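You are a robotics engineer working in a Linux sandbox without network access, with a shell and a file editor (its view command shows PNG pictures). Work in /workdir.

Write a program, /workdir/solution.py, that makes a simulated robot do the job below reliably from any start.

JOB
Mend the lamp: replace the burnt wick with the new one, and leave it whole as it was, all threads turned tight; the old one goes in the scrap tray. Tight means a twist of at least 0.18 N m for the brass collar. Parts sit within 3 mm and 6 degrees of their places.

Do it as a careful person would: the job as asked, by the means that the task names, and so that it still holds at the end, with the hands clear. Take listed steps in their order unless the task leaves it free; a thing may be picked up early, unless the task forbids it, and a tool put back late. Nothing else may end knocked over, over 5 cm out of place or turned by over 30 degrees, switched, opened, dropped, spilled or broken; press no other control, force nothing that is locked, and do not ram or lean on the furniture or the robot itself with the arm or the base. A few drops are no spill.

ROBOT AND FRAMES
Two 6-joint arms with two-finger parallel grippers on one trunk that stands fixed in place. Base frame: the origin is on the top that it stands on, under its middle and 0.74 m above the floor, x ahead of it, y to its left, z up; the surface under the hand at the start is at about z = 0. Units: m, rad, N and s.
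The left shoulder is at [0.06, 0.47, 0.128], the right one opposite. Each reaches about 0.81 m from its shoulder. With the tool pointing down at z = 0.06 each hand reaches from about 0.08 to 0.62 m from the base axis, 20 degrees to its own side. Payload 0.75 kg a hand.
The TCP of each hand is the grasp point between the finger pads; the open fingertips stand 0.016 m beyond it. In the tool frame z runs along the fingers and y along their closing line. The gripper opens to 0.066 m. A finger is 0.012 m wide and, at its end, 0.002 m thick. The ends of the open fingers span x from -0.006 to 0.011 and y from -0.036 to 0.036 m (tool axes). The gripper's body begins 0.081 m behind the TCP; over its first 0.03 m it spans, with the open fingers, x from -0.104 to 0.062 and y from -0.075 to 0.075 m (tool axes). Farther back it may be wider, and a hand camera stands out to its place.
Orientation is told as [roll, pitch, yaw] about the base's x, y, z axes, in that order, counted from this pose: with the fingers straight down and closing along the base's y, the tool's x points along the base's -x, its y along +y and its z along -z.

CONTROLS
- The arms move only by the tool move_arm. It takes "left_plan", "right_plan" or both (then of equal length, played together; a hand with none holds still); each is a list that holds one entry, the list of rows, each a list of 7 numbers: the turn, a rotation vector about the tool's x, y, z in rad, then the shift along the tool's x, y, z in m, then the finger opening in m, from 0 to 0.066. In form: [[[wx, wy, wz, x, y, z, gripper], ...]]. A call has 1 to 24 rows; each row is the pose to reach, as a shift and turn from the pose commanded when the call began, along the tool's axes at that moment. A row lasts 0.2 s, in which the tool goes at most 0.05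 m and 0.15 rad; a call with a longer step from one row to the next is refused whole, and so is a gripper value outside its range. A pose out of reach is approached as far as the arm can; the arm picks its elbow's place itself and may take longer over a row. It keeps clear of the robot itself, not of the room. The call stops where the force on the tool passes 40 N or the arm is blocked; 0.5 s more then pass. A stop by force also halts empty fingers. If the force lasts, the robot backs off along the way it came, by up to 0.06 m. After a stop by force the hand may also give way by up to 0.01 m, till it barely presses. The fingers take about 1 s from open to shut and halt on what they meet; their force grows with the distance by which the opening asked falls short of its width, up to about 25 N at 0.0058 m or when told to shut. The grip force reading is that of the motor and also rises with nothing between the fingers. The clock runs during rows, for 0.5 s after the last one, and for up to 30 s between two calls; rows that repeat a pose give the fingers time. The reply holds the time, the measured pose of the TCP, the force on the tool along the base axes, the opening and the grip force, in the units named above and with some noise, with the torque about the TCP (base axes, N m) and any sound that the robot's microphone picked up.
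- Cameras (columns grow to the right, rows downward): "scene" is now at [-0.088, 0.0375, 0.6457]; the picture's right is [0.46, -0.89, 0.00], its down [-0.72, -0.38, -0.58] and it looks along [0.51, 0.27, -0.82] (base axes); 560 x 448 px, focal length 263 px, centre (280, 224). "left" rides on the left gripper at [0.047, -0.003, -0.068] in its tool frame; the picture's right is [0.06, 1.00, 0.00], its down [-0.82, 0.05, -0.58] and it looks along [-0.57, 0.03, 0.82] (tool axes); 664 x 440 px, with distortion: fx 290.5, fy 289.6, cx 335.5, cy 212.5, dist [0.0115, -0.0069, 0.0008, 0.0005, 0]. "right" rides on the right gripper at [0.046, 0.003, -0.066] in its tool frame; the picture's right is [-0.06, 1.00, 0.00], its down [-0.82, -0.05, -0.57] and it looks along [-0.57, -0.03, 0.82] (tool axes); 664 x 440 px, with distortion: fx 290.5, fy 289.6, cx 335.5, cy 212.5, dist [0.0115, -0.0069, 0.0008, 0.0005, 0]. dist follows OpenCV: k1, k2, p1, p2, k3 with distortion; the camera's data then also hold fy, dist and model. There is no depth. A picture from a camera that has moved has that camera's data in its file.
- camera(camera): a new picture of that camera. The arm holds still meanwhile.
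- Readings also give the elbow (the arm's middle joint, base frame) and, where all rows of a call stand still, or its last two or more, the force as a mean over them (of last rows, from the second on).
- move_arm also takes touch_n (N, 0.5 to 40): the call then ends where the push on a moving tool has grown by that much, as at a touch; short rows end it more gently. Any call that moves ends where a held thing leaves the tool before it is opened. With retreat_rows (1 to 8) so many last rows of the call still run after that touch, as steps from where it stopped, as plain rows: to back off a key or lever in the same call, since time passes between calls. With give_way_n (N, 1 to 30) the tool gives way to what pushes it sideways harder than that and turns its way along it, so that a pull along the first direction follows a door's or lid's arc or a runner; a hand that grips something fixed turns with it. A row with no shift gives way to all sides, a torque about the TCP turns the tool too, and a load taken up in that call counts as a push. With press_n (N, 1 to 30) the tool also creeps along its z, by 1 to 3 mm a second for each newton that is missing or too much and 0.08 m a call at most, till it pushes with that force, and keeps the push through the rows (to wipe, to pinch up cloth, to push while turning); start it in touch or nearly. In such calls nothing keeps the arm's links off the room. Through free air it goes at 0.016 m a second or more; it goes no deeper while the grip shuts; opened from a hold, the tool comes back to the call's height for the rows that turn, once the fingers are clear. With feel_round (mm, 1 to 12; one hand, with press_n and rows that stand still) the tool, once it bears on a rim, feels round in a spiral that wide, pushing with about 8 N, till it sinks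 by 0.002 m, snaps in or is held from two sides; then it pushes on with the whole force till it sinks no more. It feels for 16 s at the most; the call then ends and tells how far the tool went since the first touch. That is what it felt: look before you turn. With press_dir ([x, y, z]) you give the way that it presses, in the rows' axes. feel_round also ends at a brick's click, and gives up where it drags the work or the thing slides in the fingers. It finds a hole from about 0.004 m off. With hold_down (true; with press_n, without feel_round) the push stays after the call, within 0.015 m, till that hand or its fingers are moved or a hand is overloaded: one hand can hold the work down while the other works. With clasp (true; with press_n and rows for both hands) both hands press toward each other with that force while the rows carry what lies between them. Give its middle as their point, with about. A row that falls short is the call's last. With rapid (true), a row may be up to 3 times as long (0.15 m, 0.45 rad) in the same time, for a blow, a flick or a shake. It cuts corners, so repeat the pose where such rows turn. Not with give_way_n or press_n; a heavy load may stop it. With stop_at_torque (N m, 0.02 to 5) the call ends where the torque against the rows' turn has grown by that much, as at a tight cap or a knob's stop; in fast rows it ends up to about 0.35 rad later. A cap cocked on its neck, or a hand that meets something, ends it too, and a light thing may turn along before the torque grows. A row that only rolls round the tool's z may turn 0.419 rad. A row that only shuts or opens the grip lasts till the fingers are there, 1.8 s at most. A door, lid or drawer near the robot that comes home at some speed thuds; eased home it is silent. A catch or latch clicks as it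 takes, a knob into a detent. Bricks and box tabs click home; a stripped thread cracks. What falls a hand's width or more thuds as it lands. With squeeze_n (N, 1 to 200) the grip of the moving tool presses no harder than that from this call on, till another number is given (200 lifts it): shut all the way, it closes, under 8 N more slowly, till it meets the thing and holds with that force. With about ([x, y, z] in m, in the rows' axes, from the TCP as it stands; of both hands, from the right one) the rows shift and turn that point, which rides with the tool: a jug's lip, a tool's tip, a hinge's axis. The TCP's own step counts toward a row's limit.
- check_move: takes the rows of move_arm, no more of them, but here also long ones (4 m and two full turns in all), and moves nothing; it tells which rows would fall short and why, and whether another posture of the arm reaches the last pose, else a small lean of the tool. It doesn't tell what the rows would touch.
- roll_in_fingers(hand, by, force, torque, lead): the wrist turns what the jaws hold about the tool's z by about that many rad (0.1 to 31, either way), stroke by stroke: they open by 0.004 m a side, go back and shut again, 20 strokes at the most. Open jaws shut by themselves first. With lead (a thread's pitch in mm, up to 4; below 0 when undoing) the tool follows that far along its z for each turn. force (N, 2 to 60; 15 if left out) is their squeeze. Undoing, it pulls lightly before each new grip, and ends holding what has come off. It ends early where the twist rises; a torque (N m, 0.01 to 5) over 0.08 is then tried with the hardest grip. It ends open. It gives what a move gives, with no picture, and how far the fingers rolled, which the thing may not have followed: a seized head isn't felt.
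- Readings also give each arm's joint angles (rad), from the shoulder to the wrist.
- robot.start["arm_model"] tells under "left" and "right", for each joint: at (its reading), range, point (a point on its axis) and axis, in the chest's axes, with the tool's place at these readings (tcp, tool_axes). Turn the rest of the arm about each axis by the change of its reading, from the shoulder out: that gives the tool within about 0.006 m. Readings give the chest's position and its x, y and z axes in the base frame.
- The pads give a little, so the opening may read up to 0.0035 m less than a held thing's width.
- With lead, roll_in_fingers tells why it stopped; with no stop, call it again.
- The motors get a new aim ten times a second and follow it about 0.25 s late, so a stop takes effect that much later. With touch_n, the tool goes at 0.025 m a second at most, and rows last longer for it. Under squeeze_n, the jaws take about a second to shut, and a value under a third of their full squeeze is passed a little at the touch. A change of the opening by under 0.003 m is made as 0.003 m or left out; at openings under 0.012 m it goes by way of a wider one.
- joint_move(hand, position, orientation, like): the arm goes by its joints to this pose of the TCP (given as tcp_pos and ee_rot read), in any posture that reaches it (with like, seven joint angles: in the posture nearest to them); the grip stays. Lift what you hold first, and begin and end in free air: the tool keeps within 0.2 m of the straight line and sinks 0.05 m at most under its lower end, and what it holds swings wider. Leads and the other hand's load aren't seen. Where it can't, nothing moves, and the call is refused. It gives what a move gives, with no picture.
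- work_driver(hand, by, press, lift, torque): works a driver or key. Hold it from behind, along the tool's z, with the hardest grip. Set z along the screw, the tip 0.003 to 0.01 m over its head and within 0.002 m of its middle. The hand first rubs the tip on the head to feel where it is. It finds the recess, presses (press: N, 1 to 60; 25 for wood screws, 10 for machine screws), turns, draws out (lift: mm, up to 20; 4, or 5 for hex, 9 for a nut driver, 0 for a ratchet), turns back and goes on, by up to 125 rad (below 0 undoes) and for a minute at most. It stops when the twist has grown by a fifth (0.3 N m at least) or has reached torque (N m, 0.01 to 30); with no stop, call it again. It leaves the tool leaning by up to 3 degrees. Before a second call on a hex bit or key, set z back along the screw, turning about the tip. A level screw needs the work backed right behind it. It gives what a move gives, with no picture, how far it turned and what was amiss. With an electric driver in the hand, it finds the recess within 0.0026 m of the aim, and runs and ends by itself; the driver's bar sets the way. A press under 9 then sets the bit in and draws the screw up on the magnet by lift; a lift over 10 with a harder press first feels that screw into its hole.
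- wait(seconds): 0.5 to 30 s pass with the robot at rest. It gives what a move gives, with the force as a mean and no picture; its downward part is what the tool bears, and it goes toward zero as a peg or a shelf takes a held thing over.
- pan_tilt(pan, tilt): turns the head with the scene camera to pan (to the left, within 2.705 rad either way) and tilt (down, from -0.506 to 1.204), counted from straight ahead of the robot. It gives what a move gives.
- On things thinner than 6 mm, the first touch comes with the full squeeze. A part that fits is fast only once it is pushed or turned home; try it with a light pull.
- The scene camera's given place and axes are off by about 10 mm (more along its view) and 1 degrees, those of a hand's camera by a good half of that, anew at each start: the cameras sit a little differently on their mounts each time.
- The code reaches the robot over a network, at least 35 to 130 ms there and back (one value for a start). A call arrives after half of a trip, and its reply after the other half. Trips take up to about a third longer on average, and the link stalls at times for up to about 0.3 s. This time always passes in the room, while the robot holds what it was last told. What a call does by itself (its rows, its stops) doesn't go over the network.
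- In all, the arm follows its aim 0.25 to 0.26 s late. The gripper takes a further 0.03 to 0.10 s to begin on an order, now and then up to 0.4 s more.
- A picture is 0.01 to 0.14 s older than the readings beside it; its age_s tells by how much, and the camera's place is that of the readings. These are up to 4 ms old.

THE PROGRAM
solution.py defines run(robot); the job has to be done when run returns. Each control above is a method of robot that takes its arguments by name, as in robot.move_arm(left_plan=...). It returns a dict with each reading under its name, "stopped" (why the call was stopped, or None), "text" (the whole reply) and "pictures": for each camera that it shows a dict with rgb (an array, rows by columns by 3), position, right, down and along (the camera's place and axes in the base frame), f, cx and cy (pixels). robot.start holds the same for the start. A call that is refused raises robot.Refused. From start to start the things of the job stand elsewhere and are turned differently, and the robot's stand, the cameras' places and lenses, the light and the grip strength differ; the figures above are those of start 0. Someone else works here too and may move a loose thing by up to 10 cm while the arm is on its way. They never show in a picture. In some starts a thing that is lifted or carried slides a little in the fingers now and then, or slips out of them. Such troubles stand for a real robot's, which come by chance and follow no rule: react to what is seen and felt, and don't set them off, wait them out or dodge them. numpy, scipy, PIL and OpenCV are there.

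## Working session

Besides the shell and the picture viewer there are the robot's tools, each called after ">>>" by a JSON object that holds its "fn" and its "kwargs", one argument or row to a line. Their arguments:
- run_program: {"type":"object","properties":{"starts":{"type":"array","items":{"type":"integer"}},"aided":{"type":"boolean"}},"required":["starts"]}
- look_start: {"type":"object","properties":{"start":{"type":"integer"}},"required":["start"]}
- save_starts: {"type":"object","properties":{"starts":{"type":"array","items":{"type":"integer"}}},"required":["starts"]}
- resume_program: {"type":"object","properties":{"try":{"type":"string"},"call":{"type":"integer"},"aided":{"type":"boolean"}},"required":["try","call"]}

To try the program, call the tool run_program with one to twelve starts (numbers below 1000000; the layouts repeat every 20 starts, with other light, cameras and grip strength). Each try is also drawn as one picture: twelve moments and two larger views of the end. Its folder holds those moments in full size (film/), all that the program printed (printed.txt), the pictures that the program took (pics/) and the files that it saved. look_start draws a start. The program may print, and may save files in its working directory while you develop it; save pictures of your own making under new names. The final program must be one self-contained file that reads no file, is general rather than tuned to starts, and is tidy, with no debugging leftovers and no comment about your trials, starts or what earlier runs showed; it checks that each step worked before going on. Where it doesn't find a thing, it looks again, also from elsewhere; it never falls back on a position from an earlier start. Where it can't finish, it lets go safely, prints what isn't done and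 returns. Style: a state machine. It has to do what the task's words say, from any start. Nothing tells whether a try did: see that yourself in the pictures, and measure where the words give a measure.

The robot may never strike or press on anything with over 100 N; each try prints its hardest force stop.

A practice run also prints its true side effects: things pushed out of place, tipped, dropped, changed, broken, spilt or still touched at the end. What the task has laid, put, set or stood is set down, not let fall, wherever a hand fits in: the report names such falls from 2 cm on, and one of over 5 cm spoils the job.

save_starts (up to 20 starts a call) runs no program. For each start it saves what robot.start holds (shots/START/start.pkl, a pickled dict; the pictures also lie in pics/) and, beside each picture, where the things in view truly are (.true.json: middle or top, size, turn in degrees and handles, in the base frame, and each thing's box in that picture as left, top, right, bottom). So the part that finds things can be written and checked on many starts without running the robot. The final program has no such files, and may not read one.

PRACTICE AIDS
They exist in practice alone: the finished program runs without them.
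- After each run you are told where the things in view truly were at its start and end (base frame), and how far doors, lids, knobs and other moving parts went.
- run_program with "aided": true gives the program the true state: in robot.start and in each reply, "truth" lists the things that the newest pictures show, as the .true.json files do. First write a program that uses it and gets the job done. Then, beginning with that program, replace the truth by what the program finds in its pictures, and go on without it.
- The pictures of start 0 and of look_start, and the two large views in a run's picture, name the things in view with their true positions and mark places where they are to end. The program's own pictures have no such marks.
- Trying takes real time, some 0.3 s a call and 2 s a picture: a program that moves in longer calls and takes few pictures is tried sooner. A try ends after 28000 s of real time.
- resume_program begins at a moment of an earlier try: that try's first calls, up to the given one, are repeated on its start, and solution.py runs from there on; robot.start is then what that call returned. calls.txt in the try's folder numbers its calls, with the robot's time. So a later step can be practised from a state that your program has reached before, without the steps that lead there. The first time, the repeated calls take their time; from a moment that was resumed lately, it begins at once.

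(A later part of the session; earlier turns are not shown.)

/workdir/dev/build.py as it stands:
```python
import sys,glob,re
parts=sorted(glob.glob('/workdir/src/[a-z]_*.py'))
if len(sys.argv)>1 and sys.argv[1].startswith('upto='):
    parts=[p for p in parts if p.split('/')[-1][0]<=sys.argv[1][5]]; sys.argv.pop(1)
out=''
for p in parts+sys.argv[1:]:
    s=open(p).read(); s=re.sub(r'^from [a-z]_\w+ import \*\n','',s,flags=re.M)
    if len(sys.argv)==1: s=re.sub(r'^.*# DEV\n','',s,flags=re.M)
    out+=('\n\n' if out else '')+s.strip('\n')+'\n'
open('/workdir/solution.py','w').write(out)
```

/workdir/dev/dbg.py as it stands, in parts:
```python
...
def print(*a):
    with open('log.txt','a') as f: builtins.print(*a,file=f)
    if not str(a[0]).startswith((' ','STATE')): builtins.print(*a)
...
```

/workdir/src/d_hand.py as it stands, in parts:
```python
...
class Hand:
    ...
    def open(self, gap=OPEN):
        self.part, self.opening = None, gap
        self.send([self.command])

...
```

>>> {"fn": "run_program", "kwargs": {
  "starts": [85,86,87,88,89,90,91,92,93,94,95,96]
}}

```text
start 85: the program ran to its end; ended at 497 s after 416 calls; force stops 0; side effects: none; picture: runs/037_start85/film.png
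truly, at the start (base frame, m): new wick middle [0.14, -0.133, 0.034], turned -9.0 degrees; flame cone middle [0.295, 0.1, 0.124], turned -90.0 degrees; glass chimney middle [0.295, 0.1, 0.174], turned -90.0 degrees; brass collar middle [0.295, 0.1, 0.105], turned -90.0 degrees; lamp scrap top [0.255, 0.41, 0.004], turned -90.0 degrees; scrap tray middle [0.255, 0.41, 0.011], turned -90.0 degrees; leaflet middle [0.517, 0.161, 0.133], turned -98.0 degrees; oil lamp base middle [0.295, 0.1, 0.05], turned -90.0 degrees; wick holder middle [0.235, -0.2, 0.017], turned -90.0 degrees
truly, at the end (base frame, m): flame cone middle [0.294, 0.101, 0.124], turned -90.0 degrees; glass chimney middle [0.294, 0.101, 0.174], turned -89.0 degrees; brass collar middle [0.294, 0.101, 0.105], turned -8.0 degrees; burnt wick middle [0.254, 0.411, 0.038], turned -48.0 degrees; lamp scrap top [0.255, 0.41, 0.004], turned -90.0 degrees; scrap tray middle [0.255, 0.41, 0.011], turned -90.0 degrees; wick holder middle [0.235, -0.2, 0.017], turned -90.0 degrees; oil lamp base middle [0.294, 0.101, 0.05], turned -90.0 degrees; leaflet middle [0.517, 0.161, 0.133], turned -98.0 degrees
The lamp is whole again with its new wick, and the burnt one is in the scrap tray.

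start 86: the program ran to its end; ended at 519 s after 416 calls; force stops 0; side effects: none; picture: runs/037_start86/film.png
truly, at the start (base frame, m): new wick middle [0.108, -0.109, 0.034], turned 54.0 degrees; flame cone middle [0.295, 0.05, 0.124], turned -90.0 degrees; glass chimney middle [0.295, 0.05, 0.174], turned -90.0 degrees; brass collar middle [0.295, 0.05, 0.105], turned -90.0 degrees; burnt wick middle [0.295, 0.05, 0.106], turned -90.0 degrees; lamp scrap top [0.255, 0.36, 0.004], turned -90.0 degrees; oil lamp base middle [0.295, 0.05, 0.05], turned -90.0 degrees; leaflet middle [0.492, 0.179, 0.133], turned -87.0 degrees; scrap tray middle [0.255, 0.36, 0.011], turned -90.0 degrees; wick holder middle [0.235, -0.25, 0.017], turned -90.0 degrees
truly, at the end (base frame, m): flame cone middle [0.294, 0.051, 0.124], turned -90.0 degrees; glass chimney middle [0.294, 0.05, 0.174], turned -91.0 degrees; brass collar middle [0.294, 0.051, 0.105], turned 8.0 degrees; burnt wick middle [0.254, 0.364, 0.038], turned -58.0 degrees; lamp scrap top [0.255, 0.36, 0.004], turned -90.0 degrees; scrap tray middle [0.255, 0.36, 0.011], turned -90.0 degrees; wick holder middle [0.235, -0.25, 0.017], turned -90.0 degrees; leaflet middle [0.492, 0.179, 0.133], turned -87.0 degrees; oil lamp base middle [0.294, 0.051, 0.05], turned -89.0 degrees
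The lamp is whole again with its new wick, and the burnt one is in the scrap tray.

start 87: the program ran to its end; ended at 482 s after 368 calls; force stops 0; side effects: none; picture: runs/037_start87/film.png
truly, at the start (base frame, m): new wick middle [0.263, 0.016, 0.034], turned -14.0 degrees; flame cone middle [0.295, 0.15, 0.124], turned -90.0 degrees; glass chimney middle [0.295, 0.15, 0.174], turned -90.0 degrees; brass collar middle [0.295, 0.15, 0.105], turned -90.0 degrees; lamp scrap top [0.255, 0.46, 0.004], turned -90.0 degrees; scrap tray middle [0.255, 0.46, 0.011], turned -90.0 degrees; oil lamp base middle [0.295, 0.15, 0.05], turned -90.0 degrees; wick holder middle [0.235, -0.15, 0.017], turned -90.0 degrees
truly, at the end (base frame, m): flame cone middle [0.295, 0.15, 0.124], turned -91.0 degrees; glass chimney middle [0.295, 0.15, 0.174], turned -90.0 degrees; brass collar middle [0.296, 0.15, 0.105], turned -3.0 degrees; burnt wick middle [0.26, 0.459, 0.038], turned -41.0 degrees; lamp scrap top [0.255, 0.46, 0.004], turned -90.0 degrees; scrap tray middle [0.255, 0.46, 0.011], turned -90.0 degrees; oil lamp base middle [0.296, 0.15, 0.05], turned -90.0 degrees; wick holder middle [0.235, -0.15, 0.017], turned -90.0 degrees
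The lamp is whole again with its new wick, and the burnt one is in the scrap tray.

start 88: the program ran to its end; ended at 495 s after 391 calls; force stops 0; side effects: none; picture: runs/037_start88/film.png
truly, at the start (base frame, m): new wick middle [0.237, -0.131, 0.034], turned 116.0 degrees; flame cone middle [0.295, 0.05, 0.124], turned -90.0 degrees; glass chimney middle [0.295, 0.05, 0.174], turned -90.0 degrees; brass collar middle [0.295, 0.05, 0.105], turned -90.0 degrees; burnt wick middle [0.295, 0.05, 0.106], turned -90.0 degrees; lamp scrap top [0.255, 0.36, 0.004], turned -90.0 degrees; oil lamp base middle [0.295, 0.05, 0.05], turned -90.0 degrees; scrap tray middle [0.255, 0.36, 0.011], turned -90.0 degrees; leaflet middle [0.554, 0.176, 0.133], turned -85.0 degrees; wick holder middle [0.235, -0.25, 0.017], turned -90.0 degrees
truly, at the end (base frame, m): flame cone middle [0.295, 0.051, 0.124], turned -90.0 degrees; glass chimney middle [0.294, 0.052, 0.174], turned -90.0 degrees; brass collar middle [0.294, 0.052, 0.105], turned -10.0 degrees; burnt wick middle [0.255, 0.36, 0.038], turned -58.0 degrees; lamp scrap top [0.255, 0.36, 0.004], turned -90.0 degrees; scrap tray middle [0.255, 0.36, 0.011], turned -90.0 degrees; wick holder middle [0.235, -0.25, 0.017], turned -90.0 degrees; oil lamp base middle [0.294, 0.052, 0.05], turned -90.0 degrees; leaflet middle [0.554, 0.176, 0.133], turned -85.0 degrees
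The lamp is whole again with its new wick, and the burnt one is in the scrap tray.

start 89: the program ran to its end; ended at 500 s after 410 calls; force stops 0; side effects: none; picture: runs/037_start89/film.png
truly, at the start (base frame, m): new wick middle [0.338, -0.013, 0.034], turned 135.0 degrees; flame cone middle [0.295, 0.15, 0.124], turned -90.0 degrees; glass chimney middle [0.295, 0.15, 0.174], turned -90.0 degrees; brass collar middle [0.295, 0.15, 0.105], turned -90.0 degrees; burnt wick middle [0.295, 0.15, 0.106], turned -90.0 degrees; lamp scrap top [0.255, 0.46, 0.004], turned -90.0 degrees; scrap tray middle [0.255, 0.46, 0.011], turned -90.0 degrees; oil lamp base middle [0.295, 0.15, 0.05], turned -90.0 degrees; leaflet middle [0.53, 0.154, 0.133], turned -94.0 degrees
truly, at the end (base frame, m): flame cone middle [0.295, 0.15, 0.124], turned -91.0 degrees; glass chimney middle [0.295, 0.149, 0.174], turned -89.0 degrees; brass collar middle [0.296, 0.151, 0.105], turned -3.0 degrees; burnt wick middle [0.254, 0.46, 0.038], turned -37.0 degrees; lamp scrap top [0.255, 0.46, 0.004], turned -90.0 degrees; scrap tray middle [0.255, 0.46, 0.011], turned -90.0 degrees; wick holder middle [0.235, -0.15, 0.017], turned -90.0 degrees; oil lamp base middle [0.296, 0.151, 0.05], turned -88.0 degrees
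The lamp is whole again with its new wick, and the burnt one is in the scrap tray.

start 90: the program ran to its end; ended at 482 s after 404 calls; force stops 0; side effects: none; picture: runs/037_start90/film.png
truly, at the start (base frame, m): new wick middle [0.263, -0.082, 0.034], turned -28.0 degrees; flame cone middle [0.295, 0.1, 0.124], turned -90.0 degrees; glass chimney middle [0.295, 0.1, 0.174], turned -90.0 degrees; brass collar middle [0.295, 0.1, 0.105], turned -90.0 degrees; lamp scrap top [0.255, 0.41, 0.004], turned -90.0 degrees; scrap tray middle [0.255, 0.41, 0.011], turned -90.0 degrees; leaflet middle [0.583, 0.224, 0.133], turned -97.0 degrees; oil lamp base middle [0.295, 0.1, 0.05], turned -90.0 degrees; wick holder middle [0.235, -0.2, 0.017], turned -90.0 degrees
truly, at the end (base frame, m): new wick middle [0.296, 0.1, 0.106], turned -2.0 degrees; flame cone middle [0.296, 0.1, 0.124], turned -89.0 degrees; glass chimney middle [0.295, 0.101, 0.174], turned -90.0 degrees; brass collar middle [0.296, 0.1, 0.105], turned -7.0 degrees; burnt wick middle [0.253, 0.412, 0.038], turned -48.0 degrees; lamp scrap top [0.255, 0.41, 0.004], turned -90.0 degrees; scrap tray middle [0.255, 0.41, 0.011], turned -90.0 degrees; wick holder middle [0.235, -0.2, 0.017], turned -90.0 degrees; oil lamp base middle [0.296, 0.1, 0.05], turned -90.0 degrees; leaflet middle [0.583, 0.224, 0.133], turned -97.0 degrees
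The lamp is whole again with its new wick, and the burnt one is in the scrap tray.

start 91: the program ran to its end; ended at 490 s after 405 calls; force stops 0; side effects: none; picture: runs/037_start91/film.png
truly, at the start (base frame, m): new wick middle [0.087, -0.101, 0.034], turned -23.0 degrees; flame cone middle [0.295, 0.15, 0.124], turned -90.0 degrees; glass chimney middle [0.295, 0.15, 0.174], turned -90.0 degrees; brass collar middle [0.295, 0.15, 0.105], turned -90.0 degrees; burnt wick middle [0.295, 0.15, 0.106], turned -90.0 degrees; lamp scrap top [0.255, 0.46, 0.004], turned -90.0 degrees; scrap tray middle [0.255, 0.46, 0.011], turned -90.0 degrees; oil lamp base middle [0.295, 0.15, 0.05], turned -90.0 degrees; leaflet middle [0.507, 0.194, 0.133], turned -93.0 degrees; wick holder middle [0.235, -0.15, 0.017], turned -90.0 degrees
truly, at the end (base frame, m): flame cone middle [0.294, 0.151, 0.124], turned -90.0 degrees; glass chimney middle [0.294, 0.151, 0.174], turned -91.0 degrees; brass collar middle [0.295, 0.15, 0.105], turned 3.0 degrees; burnt wick middle [0.254, 0.458, 0.038], turned -41.0 degrees; lamp scrap top [0.255, 0.46, 0.004], turned -90.0 degrees; scrap tray middle [0.255, 0.46, 0.011], turned -90.0 degrees; oil lamp base middle [0.295, 0.15, 0.05], turned -96.0 degrees; wick holder middle [0.235, -0.15, 0.017], turned -90.0 degrees; leaflet middle [0.507, 0.194, 0.133], turned -93.0 degrees
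The lamp is whole again with its new wick, and the burnt one is in the scrap tray.

start 92: the program ran to its end; ended at 506 s after 439 calls; force stops 0; side effects: none; picture: runs/037_start92/film.png
truly, at the start (base frame, m): new wick middle [0.272, -0.01, 0.034], turned -175.0 degrees; flame cone middle [0.295, 0.15, 0.124], turned -90.0 degrees; glass chimney middle [0.295, 0.15, 0.174], turned -90.0 degrees; brass collar middle [0.295, 0.15, 0.105], turned -90.0 degrees; burnt wick middle [0.295, 0.15, 0.106], turned -90.0 degrees; lamp scrap top [0.255, 0.46, 0.004], turned -90.0 degrees; scrap tray middle [0.255, 0.46, 0.011], turned -90.0 degrees; oil lamp base middle [0.295, 0.15, 0.05], turned -90.0 degrees; wick holder middle [0.235, -0.15, 0.017], turned -90.0 degrees
truly, at the end (base frame, m): flame cone middle [0.294, 0.149, 0.124], turned -91.0 degrees; glass chimney middle [0.293, 0.149, 0.174], turned -94.0 degrees; brass collar middle [0.294, 0.149, 0.105], turned -21.0 degrees; burnt wick middle [0.252, 0.46, 0.038], turned -46.0 degrees; lamp scrap top [0.255, 0.46, 0.004], turned -90.0 degrees; scrap tray middle [0.255, 0.46, 0.011], turned -90.0 degrees; oil lamp base middle [0.294, 0.149, 0.05], turned -88.0 degrees; wick holder middle [0.235, -0.15, 0.017], turned -90.0 degrees
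The lamp is whole again with its new wick, and the burnt one is in the scrap tray.

start 93: the program ran to its end; ended at 587 s after 445 calls; force stops 0; side effects: none; picture: runs/037_start93/film.png
truly, at the start (base frame, m): new wick middle [0.226, -0.041, 0.034], turned -169.0 degrees; flame cone middle [0.295, 0.15, 0.124], turned -90.0 degrees; glass chimney middle [0.295, 0.15, 0.174], turned -90.0 degrees; brass collar middle [0.295, 0.15, 0.105], turned -90.0 degrees; burnt wick middle [0.295, 0.15, 0.106], turned -90.0 degrees; lamp scrap top [0.255, 0.46, 0.004], turned -90.0 degrees; oil lamp base middle [0.295, 0.15, 0.05], turned -90.0 degrees; scrap tray middle [0.255, 0.46, 0.011], turned -90.0 degrees; leaflet middle [0.555, 0.176, 0.133], turned -84.0 degrees; wick holder middle [0.235, -0.15, 0.017], turned -90.0 degrees
truly, at the end (base frame, m): flame cone middle [0.294, 0.149, 0.124], turned -97.0 degrees; glass chimney middle [0.294, 0.149, 0.174], turned -98.0 degrees; brass collar middle [0.294, 0.149, 0.105], turned 96.0 degrees; burnt wick middle [0.251, 0.461, 0.038], turned -45.0 degrees; lamp scrap top [0.255, 0.46, 0.004], turned -90.0 degrees; scrap tray middle [0.255, 0.46, 0.011], turned -90.0 degrees; oil lamp base middle [0.294, 0.149, 0.05], turned -93.0 degrees; wick holder middle [0.235, -0.15, 0.017], turned -90.0 degrees
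The lamp is whole again with its new wick, and the burnt one is in the scrap tray.

start 94: the program ran to its end; ended at 487 s after 404 calls; force stops 0; side effects: none; picture: runs/037_start94/film.png
truly, at the start (base frame, m): new wick middle [0.326, -0.093, 0.034], turned 10.0 degrees; flame cone middle [0.295, 0.15, 0.124], turned -90.0 degrees; glass chimney middle [0.295, 0.15, 0.174], turned -90.0 degrees; brass collar middle [0.295, 0.15, 0.105], turned -90.0 degrees; lamp scrap top [0.255, 0.46, 0.004], turned -90.0 degrees; scrap tray middle [0.255, 0.46, 0.011], turned -90.0 degrees; oil lamp base middle [0.295, 0.15, 0.05], turned -90.0 degrees; wick holder middle [0.235, -0.15, 0.017], turned -90.0 degrees
truly, at the end (base frame, m): flame cone middle [0.294, 0.151, 0.124], turned -98.0 degrees; glass chimney middle [0.294, 0.15, 0.174], turned -90.0 degrees; brass collar middle [0.294, 0.15, 0.105], turned 10.0 degrees; burnt wick middle [0.25, 0.462, 0.038], turned -39.0 degrees; lamp scrap top [0.255, 0.46, 0.004], turned -90.0 degrees; scrap tray middle [0.255, 0.46, 0.011], turned -90.0 degrees; oil lamp base middle [0.294, 0.15, 0.05], turned -89.0 degrees; wick holder middle [0.235, -0.15, 0.017], turned -90.0 degrees
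The lamp is whole again with its new wick, and the burnt one is in the scrap tray.

start 95: the program ran to its end; ended at 535 s after 432 calls; force stops 0; side effects: none; picture: runs/037_start95/film.png
truly, at the start (base frame, m): new wick middle [0.151, -0.008, 0.034], turned -63.0 degrees; flame cone middle [0.295, 0.05, 0.124], turned -90.0 degrees; glass chimney middle [0.295, 0.05, 0.174], turned -90.0 degrees; brass collar middle [0.295, 0.05, 0.105], turned -90.0 degrees; burnt wick middle [0.295, 0.05, 0.106], turned -90.0 degrees; lamp scrap top [0.255, 0.36, 0.004], turned -90.0 degrees; oil lamp base middle [0.295, 0.05, 0.05], turned -90.0 degrees; leaflet middle [0.517, 0.181, 0.133], turned -100.0 degrees; scrap tray middle [0.255, 0.36, 0.011], turned -90.0 degrees; wick holder middle [0.235, -0.25, 0.017], turned -90.0 degrees
truly, at the end (base frame, m): new wick middle [0.297, 0.05, 0.106], turned -46.0 degrees; flame cone middle [0.297, 0.051, 0.124], turned -84.0 degrees; glass chimney middle [0.296, 0.05, 0.174], turned -89.0 degrees; brass collar middle [0.297, 0.051, 0.105], turned -10.0 degrees; burnt wick middle [0.254, 0.362, 0.038], turned -55.0 degrees; lamp scrap top [0.255, 0.36, 0.004], turned -90.0 degrees; scrap tray middle [0.255, 0.36, 0.011], turned -90.0 degrees; leaflet middle [0.517, 0.181, 0.133], turned -100.0 degrees; wick holder middle [0.235, -0.25, 0.017], turned -90.0 degrees; oil lamp base middle [0.297, 0.051, 0.05], turned -88.0 degrees
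The lamp is whole again with its new wick, and the burnt one is in the scrap tray.

start 96: the program ran to its end; ended at 481 s after 367 calls; force stops 0; side effects: none; picture: runs/037_start96/film.png
truly, at the start (base frame, m): new wick middle [0.189, -0.011, 0.034], turned 133.0 degrees; flame cone middle [0.295, 0.15, 0.124], turned -90.0 degrees; glass chimney middle [0.295, 0.15, 0.174], turned -90.0 degrees; brass collar middle [0.295, 0.15, 0.105], turned -90.0 degrees; lamp scrap top [0.255, 0.46, 0.004], turned -90.0 degrees; leaflet middle [0.526, 0.19, 0.133], turned -98.0 degrees; scrap tray middle [0.255, 0.46, 0.011], turned -90.0 degrees; oil lamp base middle [0.295, 0.15, 0.05], turned -90.0 degrees; wick holder middle [0.235, -0.15, 0.017], turned -90.0 degrees
truly, at the end (base frame, m): flame cone middle [0.294, 0.152, 0.124], turned -90.0 degrees; glass chimney middle [0.295, 0.151, 0.174], turned -93.0 degrees; brass collar middle [0.295, 0.152, 0.105], turned -3.0 degrees; burnt wick middle [0.255, 0.458, 0.038], turned -41.0 degrees; lamp scrap top [0.255, 0.46, 0.004], turned -90.0 degrees; scrap tray middle [0.255, 0.46, 0.011], turned -90.0 degrees; oil lamp base middle [0.295, 0.152, 0.05], turned -89.0 degrees; leaflet middle [0.526, 0.19, 0.133], turned -98.0 degrees; wick holder middle [0.235, -0.15, 0.017], turned -90.0 degrees
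The lamp is whole again with its new wick, and the burnt one is in the scrap tray.
```

```bash
cd /workdir && md5sum solution.py cand_037.py && ls runs/037_start93 && for d in runs/037_*; do echo "$d: $(cat $d/printed.txt | tr '\n' '|')"; done; head -c 1500 runs/037_start93/calls.txt; echo; grep -c . runs/037_start93/calls.txt
```

```text
52051e53efd9f6c10c2933f4328fadd3  solution.py
52051e53efd9f6c10c2933f4328fadd3  cand_037.py
calls.txt
film
film.png
pics
printed.txt
solution.py
runs/037_start85: The lamp is whole again with its new wick, and the burnt one is in the scrap tray.|
runs/037_start86: The lamp is whole again with its new wick, and the burnt one is in the scrap tray.|
runs/037_start87: The lamp is whole again with its new wick, and the burnt one is in the scrap tray.|
runs/037_start88: The lamp is whole again with its new wick, and the burnt one is in the scrap tray.|
runs/037_start89: The lamp is whole again with its new wick, and the burnt one is in the scrap tray.|
runs/037_start90: The lamp is whole again with its new wick, and the burnt one is in the scrap tray.|
runs/037_start91: The lamp is whole again with its new wick, and the burnt one is in the scrap tray.|
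runs/037_start92: The lamp is whole again with its new wick, and the burnt one is in the scrap tray.|
runs/037_start93: The lamp is whole again with its new wick, and the burnt one is in the scrap tray.|
runs/037_start94: The lamp is whole again with its new wick, and the burnt one is in the scrap tray.|
runs/037_start95: The lamp is whole again with its new wick, and the burnt one is in the scrap tray.|
runs/037_start96: The lamp is whole again with its new wick, and the burnt one is in the scrap tray.|
1 0.1 s camera
2 4.2 s move_arm
3 4.4 s camera
4 7.1 s move_arm
5 7.4 s camera
6 9.3 s move_arm
7 9.4 s camera
8 12.5 s move_arm
9 12.6 s camera
10 14.3 s move_arm
11 16.6 s move_arm
12 19.1 s move_arm
13 20.3 s move_arm
14 20.4 s camera
15 22.8 s move_arm
16 25.0 s move_arm
17 25.2 s camera
18 27.2 s move_arm
19 28.1 s move_arm
20 28.9 s move_arm
21 29.8 s move_arm
22 30.7 s move_arm
23 31.5 s move_arm
24 32.4 s move_arm
25 33.6 s move_arm
26 35.6 s move_arm
27 35.7 s camera
28 37.8 s move_arm
29 38.7 s move_arm
30 38.8 s camera
31 40.8 s move_arm
32 40.9 s camera
33 42.8 s move_arm
34 43.0 s camera
35 45.3 s move_arm
36 45.4 s camera
37 47.4 s move_arm
38 48.6 s move_arm
39 50.7 s move_arm
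40 51.9 s move_arm
41 52.1 s camera
42 54.4 s move_arm
43 56.7 s move_arm
44 56.9 s camera
45 58.8 s move_arm
46 59.6 s move_arm
47 60.5 s move_arm
48 61.4 s move_arm
49 62.2 s move_arm
50 63.1 s move_arm
51 64.3 s move_arm
52 65.8 s move_arm
53 66.0 s camera
54 68.2 s move_arm
55 70.2 s move_arm
56 70.4 s camera
57 72.5 s move_arm
58 72.6 s camera
59 75.9 s move_arm
60 76.1 s camera
61 78.5 s move_arm
62 78.7 s camera
63 82.2 s move_arm
64 82.3 s camera
65 84.9 s move_arm
66 85.0 s camera
67 87.3 s move_arm
68 88.8 s move_arm
69 89.7 s move_arm
70 91.2 s move_arm
71 92.4 s move_arm
72 93.3 s move_arm
73 98.2 s move_arm
74 98.3 s camera
75 100.8 s move_arm
76 104.0 s move_arm
77 104.2 s camera
78 106.4 s move_arm
79 107.3 s move_arm
80 107.4 s camera
81 109.8 s move_arm
82 111.4 s move_ar
445
```

View /workdir/runs/037_start93/film.png

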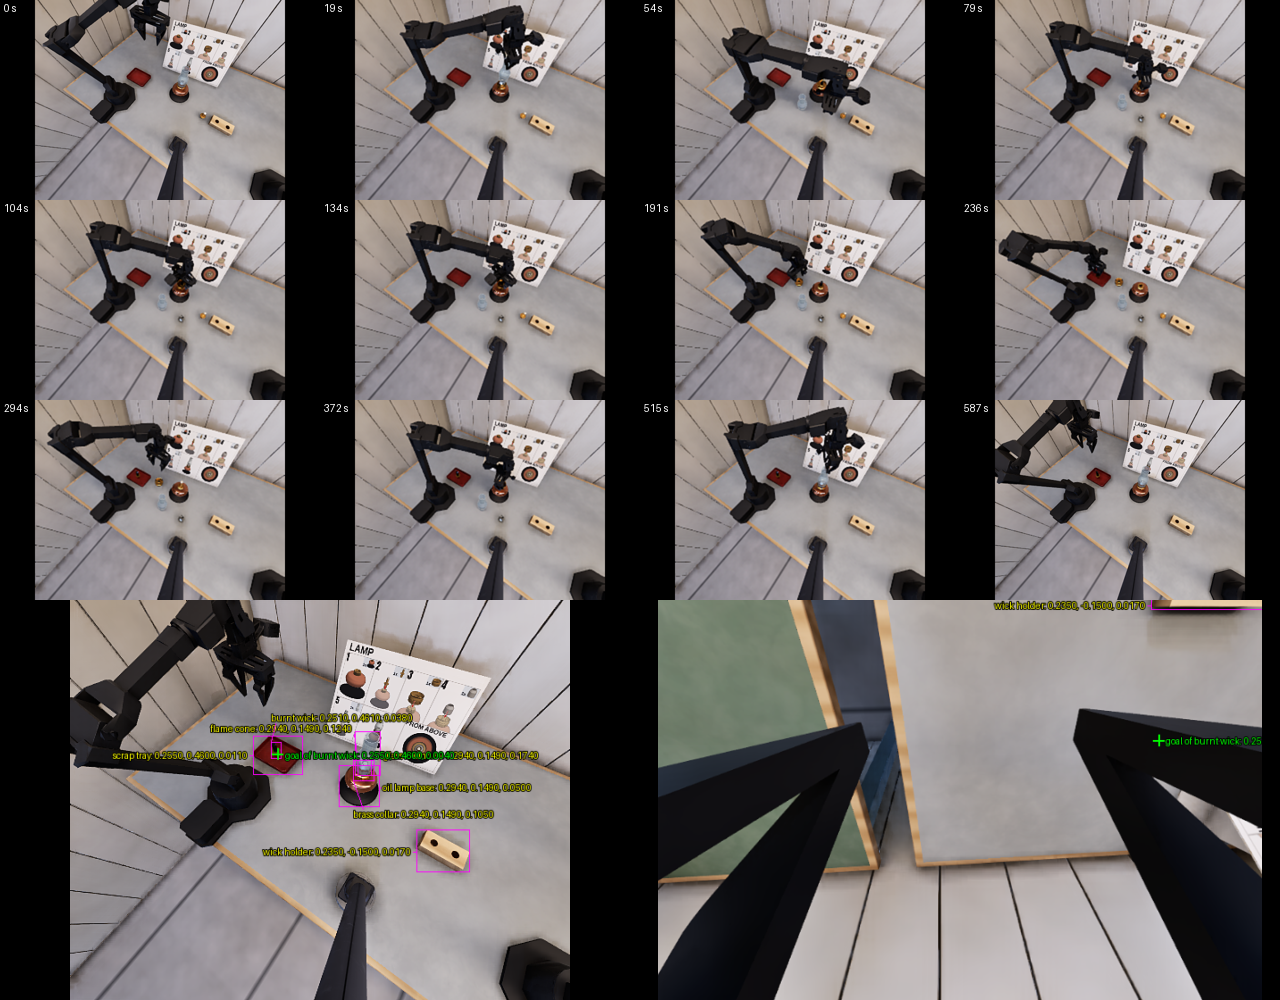

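```bash
cd /workdir && cat dev/dbg.py | head -90; python3 - <<'E'
for r in ('037_start93','037_start92'):
    L=[l.split() for l in open(f'runs/{r}/calls.txt')]
    t=[float(l[1]) for l in L]
    print(r,[(int(L[i][0]),round(t[i]),round(t[i]-t[i-1],1)) for i in range(1,len(t)) if t[i]-t[i-1]>4.2])
E
ls runs/037_start93/pics | tail -5; ls runs/037_start93/pics | wc -l
```

```text
import pickle,sys,traceback,builtins
def print(*a):
    with open('log.txt','a') as f: builtins.print(*a,file=f)
    if not str(a[0]).startswith((' ','STATE')): builtins.print(*a)
np.set_printoptions(suppress=True,linewidth=200,precision=1,floatmode='fixed')
SHORT={'oil lamp base':'BASE','brass collar':'COL','flame cone':'CONE','glass chimney':'CHIM','new wick':'NEW','burnt wick':'OLD','scrap tray':'TRAY'}
class Spy:
    def __init__(s,r,n=0): s._r=r; s.start=r.start; s.Refused=r.Refused; s.n=n; s.views=0; s.truth={}; s.job=None; s.last=None; s.changes=''
    def __getattr__(s,name):
        if name.startswith('__'): raise AttributeError(name)
        def call(**kw):
            s.n+=1; r=getattr(s._r,name)(**kw); t=r.get('time',getattr(s,'_t',0) if '_t' in s.__dict__ else 0); s.dt=t-s.__dict__.get('_t',0); s._t=t
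            t=[l for l in r['text'].split('\n') if l.strip() and not l.startswith(('left_','right_','chest','head','left joints','right joints','time','taken'))]
            t=[l for l in t if not l.startswith('stopped')]
            if t and name!='camera': print('   TEXT',s.n,t)
            ch=[]
            for x in r.get('truth',[]) or []:
                if x['name'] in SHORT and 'centre' in x:
                    v=(tuple(int(round(c*1000)) for c in x['centre'][:2]),int(round(x['foot_top_z'][0]*1000)),int(x['yaw']),int(x['tilt']))
                    if s.truth.get(x['name'])!=v: ch.append('%s%s z%d y%d t%d'%(SHORT[x['name']],*v))
                    s.truth[x['name']]=v
            s.changes=' | '.join(ch)
            if name=='camera' and ch: print('      TRUE',s.changes)
            return r
        return call
_send=Hand.send
def send(h,commands,**o):
    try: return _send(h,commands,**o)
    finally:
        who=[f.name for f in traceback.extract_stack()[:-1] if f.name not in('run','<module>','follow','move','send','_run_code','_run_module_as_main','run_path','_run_module_code','wrapped')][-2:]
        print(f"  {h.robot.n} {h.side[0]} {'.'.join(who)} n={len(commands)} p={h.pose.p*1000} ax={np.degrees(h.pose.axis[:2])} s={h.spin:.2f} gap={h.gap*1000:.1f} b={h.bearing:.1f} tz={h.torque[2]:.2f} {(h.reply['stopped'] or '')[:60]} {o or ''}",('| '+h.robot.changes) if h.robot.changes else '')
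Hand.send=send
_look=Hand.look
def look(h):
    pic=_look(h); r=h.robot; r.last=h
    pic.rec=dict(rgb=pic.rgb,free=np.packbits(pic.free),f=pic.f,centre=pic.centre,dist=pic.dist,cam=(h.camera.R,h.camera.p),mount=(h.mount.R,h.mount.p),gap=h.gap,fits=[],tag=str(r.n),n=r.n)
    return pic
Hand.look=look
NAMES={id(v):k for k,v in globals().items() if isinstance(v,Turned)}; NAMES.update({id(p.fallen.layers[0][0]):NAMES[id(p.shape)]+"_" for p in [BURNT]+WHOLE})
_locate=locate
def locate(picture,model,guess,shift,tilt):
    F=_locate(picture,model,guess,shift,tilt)
    if hasattr(picture,'rec'):
        cam=Pose(*picture.rec['cam']); w=cam@F.pose; d=(w.p-(cam@guess).p)
        print(f"      [{picture.rec['n']}] {NAMES[id(model.layers[0][0])]} m={F.merit:.2f} s={F.support:.2f} n={F.count} at={w.p*1000} d={d*1000} tilt={np.degrees(w.axis[:2])}")
        picture.rec['fits'].append(([(NAMES[id(a)],z) for a,z in model.layers],[(NAMES[id(a)],z) for a,z in model.screens],(F.pose.R,F.pose.p),(guess.R,guess.p),F.merit))
        pickle.dump(picture.rec,open(f"v{picture.rec['n']:03d}.pkl",'wb'))
    return F
class P(pickle.Pickler):
    def persistent_id(s,o):
        if isinstance(o,Spy): return 'robot'
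        if isinstance(o,Part): return [k for k,v in globals().items() if v is o][0]
    def reducer_override(s,o):
        if isinstance(o,(Pose,Hand,Chain,Picture,Mender)): return dict,(dict(CLS=type(o).__name__,**{k:v for k,v in o.__dict__.items()}),)
        return NotImplemented
def revive(o):
    if isinstance(o,dict) and 'CLS' in o:
        x=object.__new__(globals()[o['CLS']]); x.__dict__.update({k:revive(v) for k,v in o.items() if k!='CLS'}); return x
    if isinstance(o,dict): return {k:revive(v) for k,v in o.items()}
    if isinstance(o,(list,tuple)): return type(o)(revive(v) for v in o)
    return o
def save(job): P(open(f'job{job.robot.n:03d}.pkl','wb')).dump(job)
def restore(robot,path):
    class U(pickle.Unpickler):
        def persistent_load(s,k): return robot if k=='robot' else globals()[k]
    job=revive(U(open(path,'rb')).load()); job.hands=(job.left,job.right); job.steps=0; return job
def begin(robot):
    if RESUME:
        spy=Spy(robot,int(RESUME[-7:-4])); return restore(spy,'/workdir/runs/'+RESUME)
    return Mender(Spy(robot))

_refine=refine
def refine(picture,model,pose,guess,pivot,shift,tilt,*a):
    F=_refine(picture,model,pose,guess,pivot,shift,tilt,*a)
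    if sys._getframe(1).f_code.co_name=='see_load':
        cam=Pose(*picture.rec['cam']); w=cam@F.pose
        print(f"      [{picture.rec['n']}] kept s={F.support:.2f} at={w.p*1000} d={(w.p-(cam@guess).p)*1000} tilt={np.degrees(w.axis[:2])}")
    return F
_find_red=find_red
def find_red(picture,*a):
    r=_find_red(picture,*a); print('      RED',None if r is None else r*1000); return r
def run(robot):
    job=begin(robot); state=job.decide
    while state:
        try:
            if state.__name__!='decide': print('STATE',state.__name__,'call',job.robot.n); save(job)
            state=state()
        except (Trouble,robot.Refused) as trouble:
            print('TROUBLE',job.robot.n,trouble); save(job)
            state=job.recover(trouble)
037_start93 [(73, 98, 4.9), (87, 121, 4.9), (89, 126, 5.6), (94, 139, 4.8), (107, 161, 4.9), (115, 179, 6.7), (127, 200, 5.1), (161, 245, 5.1), (219, 314, 7.0), (245, 346, 4.8), (254, 363, 4.9), (258, 372, 4.9), (264, 383, 4.8), (271, 395, 4.9), (443, 586, 4.2)]
037_start92 [(78, 92, 4.7), (92, 113, 4.8), (101, 129, 4.7), (108, 143, 4.7), (145, 190, 4.5), (162, 209, 4.4), (229, 276, 5.9), (266, 316, 5.1), (276, 333, 4.8), (286, 350, 4.8), (296, 368, 5.3), (297, 373, 5.4)]
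474_left.png
489_left.json
489_left.png
492_left.json
492_left.png
224
```

```bash
cd /workdir && python3 dev/build.py dev/dbg.py && sed -n 228,335p runs/037_start93/calls.txt | awk '{printf "%s:%s:%s ", $1,$2,substr($4,1,1)}'; echo; sed -n 335,445p runs/037_start93/calls.txt | awk '{printf "%s:%s:%s ", $1,$2,substr($4,1,1)}'
```

```text
228:325.7:m 229:326.7:m 230:327.5:m 231:328.4:m 232:329.2:m 233:330.1:m 234:331.0:m 235:331.9:m 236:332.7:m 237:333.6:m 238:334.4:m 239:335.5:m 240:336.5:m 241:336.6:c 242:339.0:m 243:340.5:m 244:341.4:m 245:346.2:m 246:347.3:m 247:350.8:m 248:350.9:c 249:353.2:m 250:353.4:c 251:355.5:m 252:357.1:m 253:357.9:m 254:362.8:m 255:363.8:m 256:367.1:m 257:367.2:c 258:372.1:m 259:373.0:m 260:373.1:c 261:375.3:m 262:376.9:m 263:377.9:m 264:382.7:m 265:383.8:m 266:387.0:m 267:387.2:c 268:389.4:m 269:390.3:m 270:390.4:c 271:395.3:m 272:396.9:m 273:397.8:m 274:401.6:m 275:402.6:m 276:403.4:m 277:404.7:m 278:405.5:m 279:406.8:m 280:407.6:m 281:408.9:m 282:409.8:m 283:411.0:m 284:412.1:m 285:412.2:c 286:414.7:m 287:414.9:c 288:417.1:m 289:417.2:c 290:419.4:m 291:420.3:m 292:421.1:m 293:422.0:m 294:422.1:c 295:424.3:m 296:425.8:m 297:426.9:m 298:428.2:m 299:429.1:m 300:429.9:m 301:430.9:m 302:431.1:c 303:434.1:m 304:435.0:m 305:437.0:m 306:438.7:m 307:438.8:c 308:439.9:m 309:440.0:c 310:441.6:m 311:441.7:c 312:443.4:m 313:443.6:c 314:444.7:m 315:446.0:m 316:447.4:m 317:449.9:m 318:450.1:c 319:452.3:m 320:453.2:m 321:453.3:c 322:454.8:m 323:455.7:m 324:456.6:m 325:457.4:m 326:457.6:c 327:460.0:m 328:460.1:c 329:462.0:m 330:462.8:m 331:463.7:m 332:464.5:m 333:465.4:m 334:466.2:m 335:467.1:m 
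335:467.1:m 336:467.9:m 337:468.8:m 338:469.7:m 339:470.5:m 340:471.4:m 341:472.4:m 342:473.9:m 343:474.1:c 344:476.7:m 345:477.5:m 346:477.7:c 347:478.8:m 348:479.0:c 349:480.0:m 350:480.1:c 351:482.4:m 352:482.5:c 353:483.5:m 354:483.7:c 355:484.7:m 356:486.7:m 357:488.2:m 358:490.4:m 359:490.6:c 360:493.1:m 361:494.0:m 362:494.1:c 363:496.0:m 364:496.2:c 365:498.3:m 366:498.5:c 367:500.6:m 368:501.5:m 369:502.4:m 370:503.3:m 371:504.1:m 372:505.0:m 373:505.8:m 374:506.7:m 375:507.7:m 376:508.5:m 377:509.8:m 378:511.6:m 379:511.8:c 380:513.5:m 381:513.6:c 382:515.2:m 383:515.4:c 384:518.3:m 385:518.5:c 386:520.3:m 387:522.6:m 388:524.6:m 389:525.7:m 390:525.9:c 391:527.5:m 392:528.4:m 393:528.5:c 394:530.9:m 395:531.0:c 396:533.1:m 397:534.0:m 398:534.9:m 399:535.7:m 400:536.5:m 401:537.4:m 402:538.2:m 403:539.1:m 404:540.0:m 405:541.2:m 406:543.3:m 407:543.5:c 408:545.2:m 409:545.3:c 410:546.9:m 411:547.1:c 412:548.6:m 413:548.8:c 414:551.5:m 415:551.7:c 416:553.4:m 417:554.2:m 418:554.4:c 419:556.1:m 420:558.3:m 421:560.4:m 422:561.5:m 423:561.6:c 424:563.4:m 425:564.3:m 426:564.4:c 427:566.7:m 428:566.9:c 429:569.1:m 430:570.0:m 431:570.8:m 432:571.7:m 433:572.5:m 434:573.4:m 435:574.4:m 436:575.2:m 437:576.1:m 438:577.1:m 439:578.0:m 440:579.3:m 441:581.2:m 442:581.3:c 443:585.5:m 444:586.6:m 445:586.8:c 
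```

>>> {"fn": "run_program", "kwargs": {
  "starts": [93,92],
  "aided": true
}}

```text
start 93: the program ran to its end; ended at 556 s after 422 calls; force stops 0; side effects: none; picture: runs/038_start93/film.png
truly, at the start (base frame, m): new wick middle [0.226, -0.041, 0.034], turned -169.0 degrees; flame cone middle [0.295, 0.15, 0.124], turned -90.0 degrees; glass chimney middle [0.295, 0.15, 0.174], turned -90.0 degrees; brass collar middle [0.295, 0.15, 0.105], turned -90.0 degrees; burnt wick middle [0.295, 0.15, 0.106], turned -90.0 degrees; lamp scrap top [0.255, 0.46, 0.004], turned -90.0 degrees; oil lamp base middle [0.295, 0.15, 0.05], turned -90.0 degrees; scrap tray middle [0.255, 0.46, 0.011], turned -90.0 degrees; leaflet middle [0.555, 0.176, 0.133], turned -84.0 degrees; wick holder middle [0.235, -0.15, 0.017], turned -90.0 degrees
truly, at the end (base frame, m): flame cone middle [0.294, 0.149, 0.124], turned -94.0 degrees; glass chimney middle [0.294, 0.149, 0.174], turned -97.0 degrees; brass collar middle [0.294, 0.149, 0.105], turned 86.0 degrees; burnt wick middle [0.252, 0.46, 0.038], turned -43.0 degrees; lamp scrap top [0.255, 0.46, 0.004], turned -90.0 degrees; scrap tray middle [0.255, 0.46, 0.011], turned -90.0 degrees; oil lamp base middle [0.294, 0.149, 0.05], turned -94.0 degrees; wick holder middle [0.235, -0.15, 0.017], turned -90.0 degrees
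The lamp is whole again with its new wick, and the burnt one is in the scrap tray.

start 92: the program ran to its end; ended at 911 s after 628 calls; force stops 0; side effects: none; picture: runs/038_start92/film.png
truly, at the start (base frame, m): new wick middle [0.272, -0.01, 0.034], turned -175.0 degrees; flame cone middle [0.295, 0.15, 0.124], turned -90.0 degrees; glass chimney middle [0.295, 0.15, 0.174], turned -90.0 degrees; brass collar middle [0.295, 0.15, 0.105], turned -90.0 degrees; burnt wick middle [0.295, 0.15, 0.106], turned -90.0 degrees; lamp scrap top [0.255, 0.46, 0.004], turned -90.0 degrees; scrap tray middle [0.255, 0.46, 0.011], turned -90.0 degrees; oil lamp base middle [0.295, 0.15, 0.05], turned -90.0 degrees; wick holder middle [0.235, -0.15, 0.017], turned -90.0 degrees
truly, at the end (base frame, m): flame cone middle [0.296, 0.15, 0.124], turned -91.0 degrees; glass chimney middle [0.296, 0.149, 0.174], turned -32.0 degrees; brass collar middle [0.296, 0.149, 0.105], turned -47.0 degrees; burnt wick middle [0.253, 0.458, 0.038], turned -29.0 degrees; lamp scrap top [0.255, 0.46, 0.004], turned -90.0 degrees; scrap tray middle [0.255, 0.46, 0.011], turned -90.0 degrees; oil lamp base middle [0.296, 0.149, 0.05], turned -86.0 degrees; wick holder middle [0.235, -0.15, 0.017], turned -90.0 degrees
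TROUBLE 119 the brass collar slipped out of the fingers
TROUBLE 138 the brass collar slipped out of the fingers
TROUBLE 410 the glass chimney slipped out of the fingers
The lamp is whole again with its new wick, and the burnt one is in the scrap tray.
```

```bash
cd /workdir && cp cand_037.py solution.py && dev/sum.sh 038 && grep -n "STATE" runs/038_start93/log.txt | tr '\n' ' '
```

```text
== 038_start92
survey0 lift_off1 park12 lift_off27 park40 unscrew55 [TROUBLE 119 the brass collar slipped out of the fingers] retreat119 seek119 unscrew123 [TROUBLE 138 the brass collar slipped out of the fingers] retreat138 seek139 unscrew143 park160 lift_off176 scrap188 pick_up206 fit224 pick_up264 fit277 tighten303 put_back348 pick_up360 fit373 pick_up399 fit409 [TROUBLE 410 the glass chimney slipped out of the fingers] retreat410 seek410 pick_up552 park562 pick_up583 fit598 finish625
   slide 565 set_down.travel CHIM 110 -> 125 tilt 25
   slide 566 set_down.travel CHIM 125 -> 118 tilt 1
== 038_start93
survey0 lift_off1 park13 lift_off29 park41 unscrew56 park114 lift_off127 scrap137 pick_up155 fit168 pick_up197 fit211 tighten239 put_back289 pick_up302 fit315 pick_up345 fit357 lift_off381 fit394 finish419
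1:STATE survey call 0 4:STATE lift_off call 1 21:STATE park call 13 46:STATE lift_off call 29 63:STATE park call 41 85:STATE unscrew call 56 162:STATE park call 114 187:STATE lift_off call 127 203:STATE scrap call 137 240:STATE pick_up call 155 254:STATE fit call 168 302:STATE pick_up call 197 317:STATE fit call 211 364:STATE tighten call 239 429:STATE put_back call 289 446:STATE pick_up call 302 460:STATE fit call 315 503:STATE pick_up call 345 516:STATE fit call 357 552:STATE lift_off call 381 571:STATE fit call 394 611:STATE finish call 419 
```

```bash
cd /workdir && for r in 038_start93 038_start92; do echo == $r; grep -E "pull_up|run_down|loosen|unscrew\.roll|TRUE.*COL" runs/$r/log.txt | sed -E 's/ +/ /g; s/p=\[[^]]*\] ax=\[[^]]*\]//; s/\{.*\}//' | cut -c1-170 | head -75; done
```

```text
== 038_start93
 TRUE NEW(226, -41) z0 y-169 t0 | CONE(295, 150) z107 y-90 t0 | CHIM(295, 150) z107 y-90 t0 | COL(295, 150) z91 y-90 t0 | OLD(295, 150) z72 y-90 t0 | BASE(295, 150) z0 y-
 72 l loosen.press n=1  s=-2.59 gap=54.3 b=6.7 tz=0.07 
 73 l loosen.roll n=4  s=-2.46 gap=53.9 b=4.9 tz=-0.08 | COL(295, 150) z91 y-85 t0
 74 l loosen.twist_felt n=3  s=-2.46 gap=53.9 b=4.9 tz=-0.07 
 75 l loosen.relax n=1  s=-2.46 gap=53.9 b=-2.4 tz=-0.01 
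 76 l unscrew.roll n=21  s=2.59 gap=51.9 b=-2.7 tz=-0.09 | COL(294, 151) z92 y-158 t0 | OLD(294, 151) z72 y-90 t0 | BASE(294, 151) z0 y-90 t0
 83 l loosen.press n=1  s=-2.60 gap=52.1 b=5.5 tz=-0.06 | COL(294, 151) z92 y-156 t0
 84 l loosen.roll n=4  s=-2.45 gap=51.7 b=4.2 tz=-0.03 | COL(294, 151) z92 y-147 t0
 85 l loosen.twist_felt n=3  s=-2.45 gap=51.7 b=5.5 tz=-0.06 
 86 l loosen.relax n=1  s=-2.45 gap=51.7 b=-2.4 tz=-0.02 
 87 l unscrew.roll n=21  s=2.59 gap=51.3 b=-2.9 tz=-0.01 | COL(294, 151) z94 y142 t0
 96 l unscrew.roll n=21  s=2.59 gap=52.1 b=-2.1 tz=-0.02 | COL(293, 152) z96 y82 t0 | OLD(293, 152) z72 y-90 t0 | BASE(293, 152) z0 y-90 t0
 109 l unscrew.roll n=21  s=2.59 gap=53.7 b=-1.0 tz=-0.06 | COL(292, 154) z97 y21 t0 | OLD(291, 154) z72 y-92 t0 | BASE(291, 154) z0 y-92 t0
 114 l unscrew.roll n=11  s=0.00 gap=53.7 b=-6.6 tz=-0.02 | COL(290, 157) z155 y-127 t1
 TRUE COL(295, 315) z39 y7 t1
 TRUE COL(296, 316) z184 y7 t0
 TRUE COL(291, 153) z145 y112 t0
 247 l run_down.roll n=21  s=-2.59 gap=53.7 b=2.4 tz=0.04  | NEW(292, 151) z72 y-159 t0 | COL(293, 151) z95 y176 t0 | BASE(293, 151) z0 y-92 t0
 257 l run_down.roll n=21  s=-2.59 gap=53.9 b=1.4 tz=0.05  | COL(293, 151) z94 y-123 t0
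 264 l run_down.roll n=21  s=-2.59 gap=51.7 b=1.8 tz=0.02  | COL(292, 152) z92 y-64 t0 | BASE(292, 152) z0 y-91 t0
 276 l run_down.roll n=19  s=-1.05 gap=53.7 b=-3.2 tz=-0.36 stopped in row 17 (left hand): the torque grew by the amount  | NEW(291, 152) z72 y-162 t0 | COL(292, 151) z91
 277 l pull_up.press n=1  s=-1.04 gap=53.7 b=2.8 tz=-0.31 
 278 l tighten.pull_up n=1  s=-1.04 gap=53.7 b=4.2 tz=-0.15 
 279 l pull_up.twist_felt n=3  s=-1.04 gap=53.7 b=3.7 tz=-0.14 
 280 l tighten.pull_up n=1  s=-1.04 gap=53.7 b=4.2 tz=-0.08 
 281 l pull_up.twist_felt n=3  s=-1.04 gap=53.7 b=1.3 tz=0.00 
 282 l tighten.pull_up n=1  s=-1.04 gap=53.7 b=1.2 tz=0.04 
 283 l pull_up.twist_felt n=3  s=-1.04 gap=53.7 b=1.6 tz=0.06 
 284 l tighten.pull_up n=1  s=-1.04 gap=53.7 b=1.5 tz=0.22 
 285 l pull_up.twist_felt n=3  s=-1.04 gap=53.7 b=2.5 tz=0.25 
 286 l tighten.pull_up n=1  s=-1.05 gap=53.7 b=6.5 tz=0.37 
 287 l pull_up.twist_felt n=3  s=-1.05 gap=53.7 b=6.6 tz=0.33 | COL(292, 151) z91 y84 t0
== 038_start92
 TRUE NEW(272, -10) z0 y-175 t0 | CONE(295, 150) z107 y-90 t0 | CHIM(295, 150) z107 y-90 t0 | COL(295, 150) z91 y-90 t0 | OLD(295, 150) z72 y-90 t0 | TRAY(255, 460) z0 y-
 76 l loosen.press n=1  s=-2.60 gap=54.9 b=8.0 tz=0.08 
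 77 l loosen.roll n=4  s=-2.46 gap=54.7 b=7.0 tz=-0.07 | COL(295, 150) z91 y-83 t0
 78 l loosen.twist_felt n=3  s=-2.45 gap=54.6 b=6.1 tz=-0.05 
 79 l loosen.relax n=1  s=-2.45 gap=54.6 b=-2.3 tz=0.03 
 80 l unscrew.roll n=21  s=2.59 gap=54.1 b=-4.4 tz=0.02 | COL(295, 150) z92 y-156 t0
 89 l loosen.press n=1  s=-2.59 gap=53.8 b=10.0 tz=0.01 
 90 l loosen.roll n=4  s=-2.45 gap=53.8 b=5.9 tz=-0.01 | COL(295, 150) z92 y-149 t0
 91 l loosen.twist_felt n=3  s=-2.45 gap=53.8 b=8.3 tz=-0.06 
 92 l loosen.relax n=1  s=-2.45 gap=53.8 b=-3.7 tz=-0.04 
 93 l unscrew.roll n=21  s=2.59 gap=53.7 b=-0.1 tz=-0.09 | COL(295, 151) z94 y139 t0 | OLD(295, 151) z72 y-89 t0 | BASE(295, 151) z0 y-89 t0
 105 l unscrew.roll n=21  s=2.59 gap=53.6 b=2.2 tz=-0.06 | COL(295, 153) z96 y77 t0 | OLD(295, 153) z72 y-87 t0 | BASE(295, 153) z0 y-87 t0
 115 l unscrew.roll n=21  s=2.59 gap=53.9 b=-2.9 tz=-0.04 | COL(295, 153) z97 y16 t0 | OLD(295, 154) z72 y-87 t0 | BASE(295, 154) z0 y-87 t0
 160 l unscrew.roll n=11  s=-0.01 gap=54.0 b=-5.6 tz=-0.01 | COL(297, 152) z156 y165 t1
 TRUE COL(294, 154) z174 y-42 t2
 309 l run_down.roll n=21  s=-2.59 gap=53.7 b=2.3 tz=0.06  | NEW(293, 155) z72 y-162 t0 | COL(293, 155) z95 y22 t0 | BASE(293, 155) z0 y-87 t0
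 316 l run_down.roll n=21  s=-2.59 gap=51.4 b=-0.6 tz=0.04  | COL(293, 156) z93 y81 t0
 325 l run_down.roll n=21  s=-2.59 gap=53.8 b=2.7 tz=0.05  | COL(293, 156) z92 y143 t0
 335 l run_down.roll n=5  s=1.43 gap=53.9 b=7.2 tz=0.10  | COL(293, 156) z91 y75 t0
 336 l run_down.roll n=24  s=0.23 gap=53.9 b=5.9 tz=0.02  | COL(293, 156) z91 y6 t0
 337 l run_down.roll n=24  s=-0.70 gap=53.9 b=-1.5 tz=-0.12 stopped in row 20 (left hand): the torque grew by the amount  | COL(293, 156) z91 y-47 t0
 338 l pull_up.press n=1  s=-0.70 gap=53.9 b=0.6 tz=-0.10 
 339 l tighten.pull_up n=1  s=-0.70 gap=53.9 b=5.1 tz=0.03 
 340 l pull_up.twist_felt n=3  s=-0.70 gap=53.9 b=5.3 tz=0.07 
 341 l tighten.pull_up n=1  s=-0.70 gap=53.9 b=1.1 tz=0.15 
 342 l pull_up.twist_felt n=3  s=-0.70 gap=53.9 b=1.6 tz=0.13 
 343 l tighten.pull_up n=1  s=-0.70 gap=53.9 b=2.0 tz=0.28 
 344 l pull_up.twist_felt n=3  s=-0.71 gap=53.9 b=2.9 tz=0.30 | COL(293, 156) z91 y-48 t0
 345 l tighten.pull_up n=1  s=-0.71 gap=53.9 b=4.7 tz=0.35 
 346 l pull_up.twist_felt n=3  s=-0.71 gap=53.9 b=3.9 tz=0.34 
```

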